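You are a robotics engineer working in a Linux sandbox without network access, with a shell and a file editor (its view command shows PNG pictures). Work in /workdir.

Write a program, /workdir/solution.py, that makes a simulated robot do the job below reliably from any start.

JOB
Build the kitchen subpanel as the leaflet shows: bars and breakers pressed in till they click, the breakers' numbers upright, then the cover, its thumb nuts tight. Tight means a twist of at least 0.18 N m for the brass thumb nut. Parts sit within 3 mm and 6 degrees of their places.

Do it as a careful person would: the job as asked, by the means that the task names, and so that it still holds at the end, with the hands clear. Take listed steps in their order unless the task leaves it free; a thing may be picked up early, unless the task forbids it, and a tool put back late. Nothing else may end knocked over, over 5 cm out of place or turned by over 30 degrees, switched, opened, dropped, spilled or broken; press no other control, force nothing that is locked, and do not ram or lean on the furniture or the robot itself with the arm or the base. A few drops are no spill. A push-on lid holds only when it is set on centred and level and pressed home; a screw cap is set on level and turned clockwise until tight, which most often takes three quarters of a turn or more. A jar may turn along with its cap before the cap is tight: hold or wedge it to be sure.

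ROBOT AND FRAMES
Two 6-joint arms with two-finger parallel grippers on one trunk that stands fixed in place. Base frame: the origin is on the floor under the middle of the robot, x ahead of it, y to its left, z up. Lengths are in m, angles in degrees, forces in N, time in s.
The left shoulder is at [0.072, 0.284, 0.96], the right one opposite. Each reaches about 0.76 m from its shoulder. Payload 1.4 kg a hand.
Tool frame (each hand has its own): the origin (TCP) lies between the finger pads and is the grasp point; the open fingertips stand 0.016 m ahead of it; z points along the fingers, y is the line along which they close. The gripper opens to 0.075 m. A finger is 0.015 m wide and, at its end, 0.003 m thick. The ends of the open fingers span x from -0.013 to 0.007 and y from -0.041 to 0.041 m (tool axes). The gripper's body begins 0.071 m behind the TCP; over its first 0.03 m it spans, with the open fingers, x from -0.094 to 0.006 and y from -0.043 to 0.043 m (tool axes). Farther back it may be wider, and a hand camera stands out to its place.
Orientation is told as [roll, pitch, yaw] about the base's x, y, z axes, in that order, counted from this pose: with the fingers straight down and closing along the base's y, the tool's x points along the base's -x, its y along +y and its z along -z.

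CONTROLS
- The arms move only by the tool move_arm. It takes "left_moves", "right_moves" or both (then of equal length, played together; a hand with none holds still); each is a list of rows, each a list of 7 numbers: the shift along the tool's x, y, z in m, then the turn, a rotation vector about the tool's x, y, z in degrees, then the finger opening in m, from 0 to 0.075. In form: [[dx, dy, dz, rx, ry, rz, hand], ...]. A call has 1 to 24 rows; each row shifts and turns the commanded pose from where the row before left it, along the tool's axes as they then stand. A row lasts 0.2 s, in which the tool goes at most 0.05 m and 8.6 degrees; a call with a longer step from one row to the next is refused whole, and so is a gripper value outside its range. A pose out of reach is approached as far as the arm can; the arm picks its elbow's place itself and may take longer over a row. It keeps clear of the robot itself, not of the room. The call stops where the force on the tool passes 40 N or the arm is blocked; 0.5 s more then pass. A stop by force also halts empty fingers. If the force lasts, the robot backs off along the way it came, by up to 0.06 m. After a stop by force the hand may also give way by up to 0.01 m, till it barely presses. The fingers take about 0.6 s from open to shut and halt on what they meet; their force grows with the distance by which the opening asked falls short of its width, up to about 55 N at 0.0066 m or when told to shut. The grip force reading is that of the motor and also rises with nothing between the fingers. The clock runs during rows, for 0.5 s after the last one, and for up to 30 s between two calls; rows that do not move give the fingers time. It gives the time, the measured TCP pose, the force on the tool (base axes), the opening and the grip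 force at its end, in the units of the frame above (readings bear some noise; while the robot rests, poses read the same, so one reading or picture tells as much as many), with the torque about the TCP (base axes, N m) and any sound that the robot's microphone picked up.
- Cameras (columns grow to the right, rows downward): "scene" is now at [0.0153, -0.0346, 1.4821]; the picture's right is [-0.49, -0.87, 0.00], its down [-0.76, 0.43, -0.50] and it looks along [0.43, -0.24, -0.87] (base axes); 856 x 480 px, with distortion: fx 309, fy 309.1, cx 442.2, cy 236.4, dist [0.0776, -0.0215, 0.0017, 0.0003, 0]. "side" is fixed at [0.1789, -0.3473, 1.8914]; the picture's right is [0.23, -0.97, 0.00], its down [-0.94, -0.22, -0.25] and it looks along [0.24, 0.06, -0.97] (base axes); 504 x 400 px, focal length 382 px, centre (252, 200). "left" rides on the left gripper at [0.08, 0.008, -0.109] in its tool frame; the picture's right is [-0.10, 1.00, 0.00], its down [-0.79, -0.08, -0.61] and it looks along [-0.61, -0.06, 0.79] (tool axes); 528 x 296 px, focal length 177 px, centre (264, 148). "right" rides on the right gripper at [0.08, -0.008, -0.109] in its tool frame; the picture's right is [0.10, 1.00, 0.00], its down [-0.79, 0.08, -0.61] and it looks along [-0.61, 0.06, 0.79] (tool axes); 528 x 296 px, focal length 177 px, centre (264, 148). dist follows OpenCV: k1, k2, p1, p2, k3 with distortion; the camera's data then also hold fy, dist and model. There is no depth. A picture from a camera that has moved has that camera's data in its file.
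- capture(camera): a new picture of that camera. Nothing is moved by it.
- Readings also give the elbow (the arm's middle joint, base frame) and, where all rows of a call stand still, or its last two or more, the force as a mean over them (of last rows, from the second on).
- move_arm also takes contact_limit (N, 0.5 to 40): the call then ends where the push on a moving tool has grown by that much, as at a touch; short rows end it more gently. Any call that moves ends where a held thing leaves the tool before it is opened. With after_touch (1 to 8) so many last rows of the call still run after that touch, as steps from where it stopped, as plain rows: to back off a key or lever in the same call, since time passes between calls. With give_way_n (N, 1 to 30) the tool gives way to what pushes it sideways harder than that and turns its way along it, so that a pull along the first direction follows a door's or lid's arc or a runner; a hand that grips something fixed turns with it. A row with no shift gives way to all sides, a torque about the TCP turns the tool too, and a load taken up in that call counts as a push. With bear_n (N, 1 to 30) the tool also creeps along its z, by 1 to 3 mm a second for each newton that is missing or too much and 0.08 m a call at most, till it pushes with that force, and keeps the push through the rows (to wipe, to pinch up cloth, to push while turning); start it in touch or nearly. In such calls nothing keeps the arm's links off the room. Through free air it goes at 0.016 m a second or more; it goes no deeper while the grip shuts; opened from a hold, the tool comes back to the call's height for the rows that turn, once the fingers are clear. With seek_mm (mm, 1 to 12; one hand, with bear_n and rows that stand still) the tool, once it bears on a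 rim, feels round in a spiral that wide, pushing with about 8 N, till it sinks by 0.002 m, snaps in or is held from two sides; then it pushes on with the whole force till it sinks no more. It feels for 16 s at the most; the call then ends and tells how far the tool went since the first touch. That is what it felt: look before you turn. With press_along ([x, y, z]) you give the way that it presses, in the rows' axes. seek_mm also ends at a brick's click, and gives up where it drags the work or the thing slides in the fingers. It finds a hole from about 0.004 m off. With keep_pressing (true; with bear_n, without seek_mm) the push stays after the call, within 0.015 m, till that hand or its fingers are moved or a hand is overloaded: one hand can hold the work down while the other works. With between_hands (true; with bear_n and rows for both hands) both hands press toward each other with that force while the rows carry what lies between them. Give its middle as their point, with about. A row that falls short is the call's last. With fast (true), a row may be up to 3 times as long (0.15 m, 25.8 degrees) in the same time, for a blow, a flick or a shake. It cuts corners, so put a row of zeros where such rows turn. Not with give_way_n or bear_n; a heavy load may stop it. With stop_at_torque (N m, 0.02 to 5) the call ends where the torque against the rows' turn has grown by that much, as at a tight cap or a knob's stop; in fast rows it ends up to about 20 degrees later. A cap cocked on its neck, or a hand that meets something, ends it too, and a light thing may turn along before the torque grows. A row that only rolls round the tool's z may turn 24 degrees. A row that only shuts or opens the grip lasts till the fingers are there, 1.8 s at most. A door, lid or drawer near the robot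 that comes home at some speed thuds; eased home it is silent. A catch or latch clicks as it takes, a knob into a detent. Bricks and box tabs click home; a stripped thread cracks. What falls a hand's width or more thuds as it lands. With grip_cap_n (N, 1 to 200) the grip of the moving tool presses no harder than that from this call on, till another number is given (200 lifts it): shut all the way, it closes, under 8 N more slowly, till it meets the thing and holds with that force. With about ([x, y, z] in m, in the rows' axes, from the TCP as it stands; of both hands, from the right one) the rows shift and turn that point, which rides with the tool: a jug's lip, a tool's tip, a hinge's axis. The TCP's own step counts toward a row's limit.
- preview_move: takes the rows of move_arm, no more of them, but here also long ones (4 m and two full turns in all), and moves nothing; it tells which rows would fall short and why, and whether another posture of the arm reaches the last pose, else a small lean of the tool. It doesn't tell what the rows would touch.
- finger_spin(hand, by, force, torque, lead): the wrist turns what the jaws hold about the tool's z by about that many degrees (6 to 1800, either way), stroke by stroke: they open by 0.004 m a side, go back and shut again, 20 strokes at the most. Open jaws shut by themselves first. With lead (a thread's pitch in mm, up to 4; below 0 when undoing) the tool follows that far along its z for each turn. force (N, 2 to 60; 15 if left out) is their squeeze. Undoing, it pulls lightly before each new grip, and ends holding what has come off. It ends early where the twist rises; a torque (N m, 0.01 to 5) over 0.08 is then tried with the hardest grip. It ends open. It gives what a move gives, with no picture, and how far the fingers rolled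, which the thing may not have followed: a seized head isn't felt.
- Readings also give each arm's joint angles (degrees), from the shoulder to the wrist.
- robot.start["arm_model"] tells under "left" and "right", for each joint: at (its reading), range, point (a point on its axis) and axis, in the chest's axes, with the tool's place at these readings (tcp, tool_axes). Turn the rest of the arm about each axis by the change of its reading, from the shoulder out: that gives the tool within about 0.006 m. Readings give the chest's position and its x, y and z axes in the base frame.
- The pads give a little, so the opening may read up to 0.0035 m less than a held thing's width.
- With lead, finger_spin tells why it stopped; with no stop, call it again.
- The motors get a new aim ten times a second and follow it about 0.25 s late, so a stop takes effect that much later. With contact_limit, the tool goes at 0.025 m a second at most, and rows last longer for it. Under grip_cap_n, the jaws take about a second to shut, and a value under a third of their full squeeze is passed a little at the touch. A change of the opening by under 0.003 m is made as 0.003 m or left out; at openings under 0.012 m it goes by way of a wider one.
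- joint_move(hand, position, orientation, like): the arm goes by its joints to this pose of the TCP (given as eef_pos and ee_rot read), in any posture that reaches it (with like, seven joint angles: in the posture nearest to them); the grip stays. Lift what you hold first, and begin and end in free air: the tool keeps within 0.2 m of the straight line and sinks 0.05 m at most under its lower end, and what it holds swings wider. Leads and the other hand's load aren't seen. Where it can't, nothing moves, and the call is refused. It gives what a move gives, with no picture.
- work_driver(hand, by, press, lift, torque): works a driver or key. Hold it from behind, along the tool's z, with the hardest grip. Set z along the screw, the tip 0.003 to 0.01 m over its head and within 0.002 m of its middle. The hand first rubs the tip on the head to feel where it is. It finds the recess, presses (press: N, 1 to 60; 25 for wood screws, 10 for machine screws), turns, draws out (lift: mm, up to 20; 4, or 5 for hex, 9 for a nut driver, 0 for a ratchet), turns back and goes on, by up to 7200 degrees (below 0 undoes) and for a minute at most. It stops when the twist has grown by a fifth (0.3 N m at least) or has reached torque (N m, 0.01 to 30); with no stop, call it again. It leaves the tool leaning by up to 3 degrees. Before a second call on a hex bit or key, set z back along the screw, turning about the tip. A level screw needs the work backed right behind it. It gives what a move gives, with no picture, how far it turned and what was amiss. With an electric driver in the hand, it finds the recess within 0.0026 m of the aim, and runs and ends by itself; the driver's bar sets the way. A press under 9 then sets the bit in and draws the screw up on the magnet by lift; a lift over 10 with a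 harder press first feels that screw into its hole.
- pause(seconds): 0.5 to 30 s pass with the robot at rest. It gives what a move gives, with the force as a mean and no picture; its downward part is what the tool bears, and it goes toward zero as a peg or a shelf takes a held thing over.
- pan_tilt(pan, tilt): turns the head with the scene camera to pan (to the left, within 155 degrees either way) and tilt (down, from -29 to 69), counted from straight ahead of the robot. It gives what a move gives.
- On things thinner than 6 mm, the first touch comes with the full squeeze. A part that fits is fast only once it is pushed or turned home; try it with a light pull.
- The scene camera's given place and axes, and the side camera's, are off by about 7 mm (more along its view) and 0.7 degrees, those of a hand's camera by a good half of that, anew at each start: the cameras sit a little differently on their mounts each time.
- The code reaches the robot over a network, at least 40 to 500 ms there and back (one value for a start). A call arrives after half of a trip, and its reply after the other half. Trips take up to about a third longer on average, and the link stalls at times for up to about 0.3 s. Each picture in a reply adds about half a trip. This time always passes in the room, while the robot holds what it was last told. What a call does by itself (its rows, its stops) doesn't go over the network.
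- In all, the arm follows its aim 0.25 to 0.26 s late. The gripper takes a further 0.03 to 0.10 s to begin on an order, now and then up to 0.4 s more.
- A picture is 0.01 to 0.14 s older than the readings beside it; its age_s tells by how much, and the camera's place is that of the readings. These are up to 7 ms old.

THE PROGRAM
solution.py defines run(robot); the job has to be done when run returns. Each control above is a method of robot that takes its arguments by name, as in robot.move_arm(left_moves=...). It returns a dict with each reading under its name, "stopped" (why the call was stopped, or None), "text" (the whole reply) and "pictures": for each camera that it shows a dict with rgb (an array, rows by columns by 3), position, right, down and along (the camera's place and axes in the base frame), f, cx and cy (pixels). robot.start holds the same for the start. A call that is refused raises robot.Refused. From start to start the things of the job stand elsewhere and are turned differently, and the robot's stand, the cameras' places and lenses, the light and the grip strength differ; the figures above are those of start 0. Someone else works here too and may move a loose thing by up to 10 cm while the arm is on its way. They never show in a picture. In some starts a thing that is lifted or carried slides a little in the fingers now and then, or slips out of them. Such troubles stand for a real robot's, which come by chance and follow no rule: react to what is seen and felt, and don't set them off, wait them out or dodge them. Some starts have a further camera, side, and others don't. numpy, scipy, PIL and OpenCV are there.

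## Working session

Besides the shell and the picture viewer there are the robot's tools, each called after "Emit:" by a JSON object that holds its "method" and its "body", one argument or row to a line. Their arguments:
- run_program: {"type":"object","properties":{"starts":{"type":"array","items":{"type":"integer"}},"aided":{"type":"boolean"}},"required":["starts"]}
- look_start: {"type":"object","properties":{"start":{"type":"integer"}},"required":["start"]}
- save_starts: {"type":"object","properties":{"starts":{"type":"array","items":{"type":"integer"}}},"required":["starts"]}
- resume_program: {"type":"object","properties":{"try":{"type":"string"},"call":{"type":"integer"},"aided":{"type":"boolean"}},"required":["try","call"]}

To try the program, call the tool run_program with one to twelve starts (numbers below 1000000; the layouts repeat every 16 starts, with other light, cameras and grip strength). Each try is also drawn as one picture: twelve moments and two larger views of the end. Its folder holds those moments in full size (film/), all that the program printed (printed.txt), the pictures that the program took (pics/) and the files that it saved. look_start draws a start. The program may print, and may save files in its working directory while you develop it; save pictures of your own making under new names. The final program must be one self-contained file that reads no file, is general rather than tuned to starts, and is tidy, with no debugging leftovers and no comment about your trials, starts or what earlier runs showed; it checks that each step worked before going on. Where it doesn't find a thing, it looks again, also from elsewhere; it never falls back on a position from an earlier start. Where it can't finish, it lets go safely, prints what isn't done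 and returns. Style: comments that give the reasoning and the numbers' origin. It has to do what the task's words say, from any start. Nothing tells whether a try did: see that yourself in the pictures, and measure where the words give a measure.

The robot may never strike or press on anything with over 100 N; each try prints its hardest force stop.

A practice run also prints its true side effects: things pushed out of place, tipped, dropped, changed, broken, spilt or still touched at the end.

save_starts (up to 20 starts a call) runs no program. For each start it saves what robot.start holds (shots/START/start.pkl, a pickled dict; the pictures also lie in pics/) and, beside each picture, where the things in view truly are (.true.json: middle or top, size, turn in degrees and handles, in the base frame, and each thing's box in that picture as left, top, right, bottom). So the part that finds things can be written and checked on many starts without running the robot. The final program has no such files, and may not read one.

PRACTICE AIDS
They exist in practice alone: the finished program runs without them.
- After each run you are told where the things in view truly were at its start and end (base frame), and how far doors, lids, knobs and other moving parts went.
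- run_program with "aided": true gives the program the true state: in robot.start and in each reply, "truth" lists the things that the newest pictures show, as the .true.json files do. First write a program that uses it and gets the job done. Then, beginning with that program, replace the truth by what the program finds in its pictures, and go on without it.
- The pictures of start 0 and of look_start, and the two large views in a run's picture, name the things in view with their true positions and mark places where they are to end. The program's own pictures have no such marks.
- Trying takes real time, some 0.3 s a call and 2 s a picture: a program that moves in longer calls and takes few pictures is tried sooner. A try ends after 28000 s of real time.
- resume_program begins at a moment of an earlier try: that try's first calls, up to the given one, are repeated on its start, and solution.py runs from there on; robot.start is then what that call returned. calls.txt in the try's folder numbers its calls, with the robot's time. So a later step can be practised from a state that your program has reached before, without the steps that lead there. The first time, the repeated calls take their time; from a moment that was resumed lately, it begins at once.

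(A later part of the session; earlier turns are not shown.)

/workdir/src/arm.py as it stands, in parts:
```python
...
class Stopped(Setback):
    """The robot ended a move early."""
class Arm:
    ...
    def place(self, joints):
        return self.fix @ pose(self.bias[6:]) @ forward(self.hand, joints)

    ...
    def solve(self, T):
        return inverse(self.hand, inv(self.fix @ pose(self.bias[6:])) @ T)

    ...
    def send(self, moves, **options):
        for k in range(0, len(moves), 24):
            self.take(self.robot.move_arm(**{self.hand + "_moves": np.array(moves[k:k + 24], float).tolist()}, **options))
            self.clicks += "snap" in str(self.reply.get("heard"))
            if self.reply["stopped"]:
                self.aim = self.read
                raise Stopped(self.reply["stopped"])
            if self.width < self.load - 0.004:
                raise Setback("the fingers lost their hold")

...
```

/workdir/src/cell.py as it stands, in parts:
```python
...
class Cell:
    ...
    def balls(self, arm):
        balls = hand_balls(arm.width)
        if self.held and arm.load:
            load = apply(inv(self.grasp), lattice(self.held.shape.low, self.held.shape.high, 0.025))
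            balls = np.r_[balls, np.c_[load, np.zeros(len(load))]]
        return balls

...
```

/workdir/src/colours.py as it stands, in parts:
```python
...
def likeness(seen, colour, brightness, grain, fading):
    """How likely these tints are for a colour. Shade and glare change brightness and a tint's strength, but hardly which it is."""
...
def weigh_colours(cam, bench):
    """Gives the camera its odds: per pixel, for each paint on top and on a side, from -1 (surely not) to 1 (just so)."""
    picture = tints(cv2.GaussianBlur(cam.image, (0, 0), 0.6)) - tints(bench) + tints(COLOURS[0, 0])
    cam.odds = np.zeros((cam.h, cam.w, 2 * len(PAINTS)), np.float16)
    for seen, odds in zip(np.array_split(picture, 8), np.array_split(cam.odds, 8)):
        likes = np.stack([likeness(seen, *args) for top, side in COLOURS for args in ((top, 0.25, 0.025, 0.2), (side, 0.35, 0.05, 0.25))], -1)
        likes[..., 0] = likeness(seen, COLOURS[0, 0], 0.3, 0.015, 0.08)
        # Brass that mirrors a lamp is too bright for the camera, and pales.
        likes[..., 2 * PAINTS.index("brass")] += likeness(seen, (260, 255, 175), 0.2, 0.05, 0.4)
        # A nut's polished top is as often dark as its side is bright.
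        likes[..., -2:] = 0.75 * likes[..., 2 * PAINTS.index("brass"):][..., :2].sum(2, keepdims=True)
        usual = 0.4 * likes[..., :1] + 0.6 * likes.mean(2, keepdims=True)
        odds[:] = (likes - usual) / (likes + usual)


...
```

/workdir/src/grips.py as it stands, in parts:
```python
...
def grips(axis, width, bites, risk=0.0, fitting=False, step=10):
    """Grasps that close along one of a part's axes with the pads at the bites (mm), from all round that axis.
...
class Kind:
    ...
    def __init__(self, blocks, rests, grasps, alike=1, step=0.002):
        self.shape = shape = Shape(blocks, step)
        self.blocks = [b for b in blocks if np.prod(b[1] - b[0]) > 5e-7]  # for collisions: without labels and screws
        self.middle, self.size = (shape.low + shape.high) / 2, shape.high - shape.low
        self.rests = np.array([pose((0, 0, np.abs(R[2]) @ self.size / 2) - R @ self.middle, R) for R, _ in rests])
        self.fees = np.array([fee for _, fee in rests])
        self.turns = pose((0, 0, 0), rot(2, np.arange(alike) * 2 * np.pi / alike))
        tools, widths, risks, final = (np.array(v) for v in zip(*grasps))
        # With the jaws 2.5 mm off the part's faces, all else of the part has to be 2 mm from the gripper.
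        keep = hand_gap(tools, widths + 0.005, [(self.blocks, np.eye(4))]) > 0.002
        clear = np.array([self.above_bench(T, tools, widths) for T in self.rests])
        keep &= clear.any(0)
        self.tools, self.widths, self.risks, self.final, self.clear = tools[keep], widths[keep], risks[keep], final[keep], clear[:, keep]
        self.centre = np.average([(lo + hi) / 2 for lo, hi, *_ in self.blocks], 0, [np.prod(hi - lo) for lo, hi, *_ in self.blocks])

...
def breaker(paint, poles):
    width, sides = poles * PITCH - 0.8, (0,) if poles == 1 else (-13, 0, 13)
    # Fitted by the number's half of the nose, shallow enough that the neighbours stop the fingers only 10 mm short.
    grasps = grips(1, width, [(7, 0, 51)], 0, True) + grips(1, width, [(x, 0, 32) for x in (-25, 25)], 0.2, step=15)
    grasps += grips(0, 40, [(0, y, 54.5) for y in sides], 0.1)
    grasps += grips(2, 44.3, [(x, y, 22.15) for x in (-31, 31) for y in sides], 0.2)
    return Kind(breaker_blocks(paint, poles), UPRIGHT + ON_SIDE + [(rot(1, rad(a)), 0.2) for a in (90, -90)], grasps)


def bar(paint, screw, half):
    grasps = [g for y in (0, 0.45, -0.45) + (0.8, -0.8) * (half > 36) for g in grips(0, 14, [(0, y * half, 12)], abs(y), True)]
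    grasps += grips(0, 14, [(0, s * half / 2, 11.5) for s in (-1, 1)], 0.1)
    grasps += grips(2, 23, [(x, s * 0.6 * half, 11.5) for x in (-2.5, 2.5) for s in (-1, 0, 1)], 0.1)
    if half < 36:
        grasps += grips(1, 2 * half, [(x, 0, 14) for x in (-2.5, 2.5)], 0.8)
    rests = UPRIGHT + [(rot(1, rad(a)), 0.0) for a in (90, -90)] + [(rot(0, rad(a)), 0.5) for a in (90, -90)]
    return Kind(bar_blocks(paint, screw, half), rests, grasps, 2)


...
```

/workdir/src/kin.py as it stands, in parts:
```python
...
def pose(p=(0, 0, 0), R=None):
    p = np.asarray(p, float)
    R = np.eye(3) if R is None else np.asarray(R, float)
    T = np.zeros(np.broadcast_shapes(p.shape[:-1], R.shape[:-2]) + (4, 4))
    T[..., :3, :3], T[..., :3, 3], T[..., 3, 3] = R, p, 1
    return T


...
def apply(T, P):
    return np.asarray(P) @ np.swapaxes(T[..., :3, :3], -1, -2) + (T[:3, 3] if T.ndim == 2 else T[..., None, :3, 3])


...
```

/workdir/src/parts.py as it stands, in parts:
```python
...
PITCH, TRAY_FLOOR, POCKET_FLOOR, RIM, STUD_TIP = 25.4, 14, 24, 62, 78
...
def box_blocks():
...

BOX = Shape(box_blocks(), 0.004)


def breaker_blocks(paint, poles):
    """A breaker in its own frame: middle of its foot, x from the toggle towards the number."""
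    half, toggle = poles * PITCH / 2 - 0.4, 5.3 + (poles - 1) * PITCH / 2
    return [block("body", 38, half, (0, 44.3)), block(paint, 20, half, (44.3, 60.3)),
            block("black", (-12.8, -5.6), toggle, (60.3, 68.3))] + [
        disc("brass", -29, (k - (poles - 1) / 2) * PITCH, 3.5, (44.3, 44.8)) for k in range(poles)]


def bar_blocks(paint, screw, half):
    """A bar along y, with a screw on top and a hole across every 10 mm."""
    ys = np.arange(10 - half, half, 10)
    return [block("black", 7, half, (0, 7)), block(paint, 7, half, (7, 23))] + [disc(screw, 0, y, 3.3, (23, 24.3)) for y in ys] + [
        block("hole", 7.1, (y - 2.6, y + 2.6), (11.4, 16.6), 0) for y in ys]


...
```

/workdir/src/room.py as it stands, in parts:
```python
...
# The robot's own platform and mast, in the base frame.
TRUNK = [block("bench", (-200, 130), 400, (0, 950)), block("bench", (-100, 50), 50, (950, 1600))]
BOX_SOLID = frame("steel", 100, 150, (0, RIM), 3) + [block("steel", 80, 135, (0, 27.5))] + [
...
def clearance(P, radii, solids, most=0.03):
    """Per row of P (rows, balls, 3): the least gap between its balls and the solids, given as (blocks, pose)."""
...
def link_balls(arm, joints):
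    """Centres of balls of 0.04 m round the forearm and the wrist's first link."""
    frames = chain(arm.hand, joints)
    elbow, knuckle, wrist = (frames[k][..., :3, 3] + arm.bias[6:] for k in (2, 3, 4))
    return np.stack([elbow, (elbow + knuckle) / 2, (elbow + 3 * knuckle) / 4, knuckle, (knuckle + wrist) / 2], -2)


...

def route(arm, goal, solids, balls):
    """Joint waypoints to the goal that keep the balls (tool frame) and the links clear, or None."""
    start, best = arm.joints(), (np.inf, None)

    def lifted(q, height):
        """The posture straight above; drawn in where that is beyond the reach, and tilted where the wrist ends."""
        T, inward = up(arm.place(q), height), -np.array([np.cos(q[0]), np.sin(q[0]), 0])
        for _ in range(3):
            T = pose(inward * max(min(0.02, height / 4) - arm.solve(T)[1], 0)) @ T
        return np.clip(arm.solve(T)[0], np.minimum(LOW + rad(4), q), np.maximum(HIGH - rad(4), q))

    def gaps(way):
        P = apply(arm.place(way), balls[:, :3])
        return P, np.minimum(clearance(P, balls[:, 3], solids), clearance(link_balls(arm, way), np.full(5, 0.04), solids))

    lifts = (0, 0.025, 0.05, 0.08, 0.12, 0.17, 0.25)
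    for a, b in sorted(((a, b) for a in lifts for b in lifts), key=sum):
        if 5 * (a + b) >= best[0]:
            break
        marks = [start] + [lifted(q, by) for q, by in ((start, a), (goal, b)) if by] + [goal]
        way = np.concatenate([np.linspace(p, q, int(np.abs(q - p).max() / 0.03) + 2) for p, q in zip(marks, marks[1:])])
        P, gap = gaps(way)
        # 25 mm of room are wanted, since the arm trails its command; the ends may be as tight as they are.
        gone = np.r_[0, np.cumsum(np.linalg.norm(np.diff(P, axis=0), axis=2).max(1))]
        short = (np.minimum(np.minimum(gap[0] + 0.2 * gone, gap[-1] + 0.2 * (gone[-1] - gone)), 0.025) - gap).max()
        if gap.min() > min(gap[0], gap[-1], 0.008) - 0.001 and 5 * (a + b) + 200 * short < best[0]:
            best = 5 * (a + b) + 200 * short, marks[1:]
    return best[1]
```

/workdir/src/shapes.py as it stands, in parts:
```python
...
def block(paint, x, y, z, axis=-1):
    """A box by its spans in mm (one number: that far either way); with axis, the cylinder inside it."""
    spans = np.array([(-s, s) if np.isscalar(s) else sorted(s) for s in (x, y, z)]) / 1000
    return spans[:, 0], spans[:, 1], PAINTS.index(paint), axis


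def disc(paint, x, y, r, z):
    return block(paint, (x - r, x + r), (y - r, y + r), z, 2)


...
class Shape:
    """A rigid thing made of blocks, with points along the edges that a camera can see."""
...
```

```bash
cd /workdir && cp -r src src_v6 && python - <<'E'
import re
def sub(f,a,b,n=1):
    s=open('src/'+f).read();assert s.count(a)>=1,(f,a);open('src/'+f,'w').write(s.replace(a,b) if n==0 else s.replace(a,b,n))
sub('parts.py','''    return [block("body", 38, half, (0, 44.3)), block(paint, 20, half, (44.3, 60.3)),
            block("black", (-12.8, -5.6), toggle, (60.3, 68.3))] + [
        disc("brass", -29, (k - (poles - 1) / 2) * PITCH, 3.5, (44.3, 44.8)) for k in range(poles)]''',
'''    return [block("body", 38, half, (0, 45)), block(paint, 20, half, (45, NOSE)), block("black", (-12.8, -5.6), toggle, (NOSE, 69))] + [
        disc("brass", -29, (k - (poles - 1) / 2) * PITCH, 3.5, (45, 45.5)) for k in range(poles)]''')
sub('parts.py','''    return [block("black", 7, half, (0, 7)), block(paint, 7, half, (7, 23))] + [disc(screw, 0, y, 3.3, (23, 24.3)) for y in ys] + [
        block("hole", 7.1, (y - 2.6, y + 2.6), (11.4, 16.6), 0) for y in ys]''',
'''    return [block("black", 7, half, (0, 7.8)), block(paint, 7, half, (7.8, 24))] + [disc(screw, 0, y, 3.4, (24, 26)) for y in ys] + [
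        block("hole", 7.1, (y - 2.1, y + 2.1), (13.7, 17.9), 0) for y in ys]''')
sub('parts.py','''BOX = Shape(box_blocks(), 0.004)
''','''BOX = Shape(box_blocks(), 0.004)
NOSE = 61  # the height of a breaker's coloured top
''')
sub('grips.py','''        self.shape = shape = Shape(blocks, step)
        self.blocks = [b for b in blocks if np.prod(b[1] - b[0]) > 5e-7]  # for collisions: without labels and screws
        self.middle, self.size = (shape.low + shape.high) / 2, shape.high - shape.low
''','''        self.shape = Shape(blocks, step)
        self.blocks = [b for b in blocks if np.prod(b[1] - b[0]) > 5e-7]  # for collisions: without labels and screws
        low, high = np.min([b[0] for b in self.blocks], 0), np.max([b[1] for b in self.blocks], 0)
        self.middle, self.size = (low + high) / 2, high - low
''')
sub('grips.py','grips(1, width, [(7, 0, 51)], 0, True)','grips(1, width, [(7, 0, 51.5)], 0, True)')
sub('grips.py','(0, y, 54.5)','(0, y, 55)')
sub('grips.py','grips(2, 44.3, [(x, y, 22.15)','grips(2, 45, [(x, y, 22.5)')
sub('grips.py','grips(0, 14, [(0, s * half / 2, 11.5)','grips(0, 14, [(0, s * half / 2, 12)')
sub('grips.py','grips(2, 23, [(x, s * 0.6 * half, 11.5)','grips(2, 24, [(x, s * 0.6 * half, 12)')
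sub('room.py','block("bench", (-200, 130), 400, (0, 950))','block("bench", (-200, 165), 430, (0, 950))')
s=open('src/room.py').read();i=s.index('def route(')
open('src/room.py','w').write(s[:i]+'''def route(arm, goal, solids, balls):
    """Joint waypoints to the goal that keep the balls (tool frame) and the links clear, or None."""
    def survey_way(way):
        """Along joint angles: the gaps, and how far the balls have gone."""
        P = apply(arm.place(way), balls[:, :3])
        gap = np.minimum(clearance(P, balls[:, 3], solids), clearance(link_balls(arm, way), np.full(5, 0.04), solids))
        return gap, np.r_[0, np.cumsum(np.linalg.norm(np.diff(P, axis=0), axis=2).max(1))]

    def toll(gap, wanted, least):
        """25 mm of room are wanted, since the arm trails its command; near its ends a way may be as tight as they are."""
        return 200 * np.maximum(np.minimum(wanted, 0.025) - gap, 0) + 2000 * np.maximum(min(least, 0.008) - 0.001 - gap, 0)

    def exits(q):
        """Straight ways out from a posture, each with its least cost: up, towards the arm's base, and back along the fingers."""
        T, inward, lengths = arm.place(q), -np.array([np.cos(q[0]), np.sin(q[0]), 0]), np.arange(0, 0.26, 0.0125)
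        found = [(0.0, 0.0, [q])]
        for way in (np.array([0, 0, 1]), inward + (0, 0, 1), inward + (0, 0, 0.2), -T[:3, 2]):
            poses = pose(np.outer(lengths, way / np.linalg.norm(way))) @ T
            # The way is drawn in where it is beyond the reach, and the hand tilts where the wrist ends.
            for _ in range(3):
                poses = pose(np.outer(np.maximum(np.minimum(0.02, lengths / 4) - arm.solve(poses)[1], 0), inward)) @ poses
            joints = np.clip(arm.solve(poses)[0], np.minimum(LOW + rad(4), q), np.maximum(HIGH - rad(4), q))
            gap, gone = survey_way(joints)
            tolls = np.maximum.accumulate(toll(gap, gap[0] + 0.2 * gone, gap[0]))
            found += [(5 * gone[k] + tolls[k], 5 * gone[k], list(joints[:k + 1:2])) for k in (2, 4, 6, 10, 14, 20)]
        return found

    outs, ins, best = exits(arm.joints()), exits(goal), (np.inf, None)
    pairs = [(max(a[0] + b[1], a[1] + b[0]), a[1] + b[1], a[2] + b[2][::-1]) for a in outs for b in ins]
    for least, length, marks in sorted(pairs, key=lambda pair: pair[0])[:200]:
        if least >= best[0] - 0.1:
            break
        gap, gone = survey_way(np.concatenate([np.linspace(p, q, int(np.abs(q - p).max() / 0.03) + 2) for p, q in zip(marks, marks[1:])]))
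        cost = length + toll(gap, np.minimum(gap[0] + 0.2 * gone, gap[-1] + 0.2 * (gone[-1] - gone)), min(gap[0], gap[-1])).max()
        if cost < best[0] and gap.min() > min(gap[0], gap[-1], 0) - 0.003:
            best = cost, marks[1:]
    return best[1]
''')
sub('arm.py','''            if self.reply["stopped"]:
                self.aim = self.read
                raise Stopped(self.reply["stopped"])''','''            stop = self.reply["stopped"] or next((key for key in self.reply if "out of reach" in key), None)
            if stop:
                self.aim = self.read
                raise Stopped(stop)''')
sub('colours.py','''        # A nut's polished top''','''        # Tin mirrors whatever is round it, and so comes in any grey.
        likes[..., 2 * PAINTS.index("tin"):][..., :2] += np.stack([likeness(seen, np.array((1.03, 1, 0.98)) * grey, 0.3, 0.03, 0.2)
                                                                   for grey in (115, 60)], -1)
        # A nut's polished top''')
E
grep -rn "out of reach" runs/0[23]*/printed.txt runs/0[23]*/notes.txt 2>/dev/null | head -3; cat tdet.py mkdata.py | head -70
```

```text
import sys,time,os;os.environ['OPENBLAS_NUM_THREADS']='1';sys.path[:0]=['/workdir/src']
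import dev,pickle
from lab import *
cv2.setNumThreads(1)
STOCK=['cover','green breaker']+['red breaker']*3+['blue breaker']*3+['white breaker']*2+['ground bar']+['neutral bar']*2+['thumb nut']*4
def restof(t): return int(np.argmax(t.kind.rests[:,2,:3]@t.T[2,:3]))
for s in map(int,sys.argv[1:]):
    C=pickle.load(open(f'data/{s}.cell','rb'));t0=time.time()
    for c in C.cams: c.image=c.rgb.astype(np.float32)
    C.things=[Thing(n) for n in STOCK]
    for t in C.things: t.T=detect(C,C.cams,t)
    tr=[u for u in C.truth];rows=[]
    for t in C.things:
        if t.T is None: rows.append((t,None,None));continue
        m=apply(t.T,t.kind.middle);c=[u for u in tr if t.name in u['name']]
        u=min(c,key=lambda u:np.hypot(*(m-u['centre'])[:2]));rows.append((t,u,m-u['centre']))
    off=np.median([r[2] for r in rows if r[1]],0);off[2]=0;out=[]
    for t,u,d in rows:
        if u is None: out.append(t.name+' MISSING');continue
        d=(d-off)*1e3;ax=t.T[:3,0 if 'breaker' in t.name else 1];dy=(np.degrees(np.arctan2(ax[1],ax[0]))-u['yaw']+45)%90-45
        bad=np.hypot(*d[:2])>8 or abs(d[2])>2.5 or (abs(dy)>8 and 'nut' not in t.name) or t.dev[1][0]<.35
        if bad: out.append('%s r%d d%s y%.0f ag %.2f'%(t.name,restof(t),fmt(d,0),dy,t.dev[1][0]))
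    print(s,'%.1fs'%(time.time()-t0),'minag %.2f'%min(t.dev[1][0] for t in C.things if t.T is not None),out,flush=True)
    for c in C.cams:
        for k in('image','odds','free','bench'): c.__dict__.pop(k,None)
    pickle.dump(C,open(f'data/{s}.det','wb'))
import sys,time;sys.path[:0]=['/workdir/src']
import dev,pickle,os
from lab import *
os.makedirs('data',exist_ok=True)
class R:
    def __init__(s,st): s.start=st
for s in range(15):
    if s>12:
        C=pickle.load(open(f'runs/014_start{s}/survey.cell','rb'));C.truth=C.truth[0]
    else:
        L=dev.tape('009_start8' if s==8 else '010_start%d'%s+'/../010_start%d'%s)
        C=Cell(R(pickle.load(open(f'shots/{s}/start.pkl','rb'))));C.robot=None
        for a in C.arms:a.robot=None
        C.box=[e for e in L if e['call']=='box'][0]['T'];C.box[2,3]=.73
        fits={e['n']:e for e in L if e['call']=='fit'};C.cams=[]
        for e in L:
            if e['call']!='capture':continue
            if not C.cams: C.truth=e['truth']
            c=dev.camof(e)
            if e['cam']=='scene':
                if e['n']==min(x['n'] for x in L if x['call']=='capture')+4: continue
                Fit(c,[(BOX,C.box)],[0],[],loose(.006,.6),BENCH)
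            elif e['n'] in fits and e['tag']!='narrow': c.T=fits[e['n']]['T' if fits[e['n']]['ok'] else 'Tp']
            else: continue
            del c.image;C.cams.append(c)
    pickle.dump(C,open(f'data/{s}.cell','wb'));print(s,len(C.cams),len(C.truth),end='; ')
```

```bash
cd /workdir; ls; wc -l src/*.py; cat cfg.json; cat sol_main.py
```

```text
__pycache__
ba0.py
boxfits.pkl
boxfits2.pkl
boxfits3.pkl
brkviews.pkl
cfg.json
data
dev.py
ev.py
fitbox.py
fitbrk.py
h1.npy
h2.npy
heldset.py
mkdata.py
mkheld.py
mkheld2.py
mkheld3.py
mm.py
mont.py
mounts.pkl
mx.py
nn.py
o1
o2
pics
pl.py
prs.py
runs
shots
sol_drag.py
sol_main.py
sol_nut.py
sol_nut2.py
sol_press.py
sol_t.py
solution.py
src
src_v1
src_v2
src_v3
src_v4
src_v5
src_v6
st.py
start0
t1.py
t2.py
t3.py
t_kin.py
tdet.py
theld.py
top.py
tplan.py
tpress.py
tr.py
tri.pkl
up.py
v
vdet.py
zoom.py
   230 src/arm.py
    45 src/cam.py
   150 src/cell.py
   157 src/colours.py
    50 src/devlog.py
   151 src/edges.py
    69 src/explore.py
    83 src/grips.py
    58 src/hand.py
   116 src/kin.py
    64 src/lab.py
    51 src/parts.py
   229 src/plan.py
   133 src/room.py
   238 src/search.py
   126 src/shapes.py
    19 src/tap.py
   566 src/work.py
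  2535 total
{"seats":[0,1,2,3,4,5,6,7,8,9,10,11,12,13,14,15,16],"stop":3}
import sys,os,pickle,traceback
os.environ['OPENBLAS_NUM_THREADS']='1'
sys.path[:0]=['/workdir/src','/workdir']
from work import *
from tap import Tap
import json
def run(robot):
    cv2.setNumThreads(1)
    cfg=json.load(open('/workdir/cfg.json'))
    D.robot=robot=Tap(robot)
    try:
        if robot.start['t']>0: C=restore(robot,*cfg['resume'])
        else:
            C=Cell(robot);begin(C)
            note('missing',[t.name for t in C.things if t.T is None])
        bad=0
        for k in cfg['seats']:
            name,S=LEAFLET[k]
            if any(t.home and np.linalg.norm((t.T-C.box@S)[:3,3])<.005 for t in C.things): continue
            if k==12 and bad: break
            if not install(C,name,C.box@S):
                note(k,name,'FAILED',loud=True);bad+=1
                if C.held: stand_down(C)
                if bad>=cfg.get('stop',1) or k==12: break
        stand_down(C);note('end',bad,loud=True)
    except Exception: note(traceback.format_exc()[-600:],loud=True)
    save(C,'end')
```

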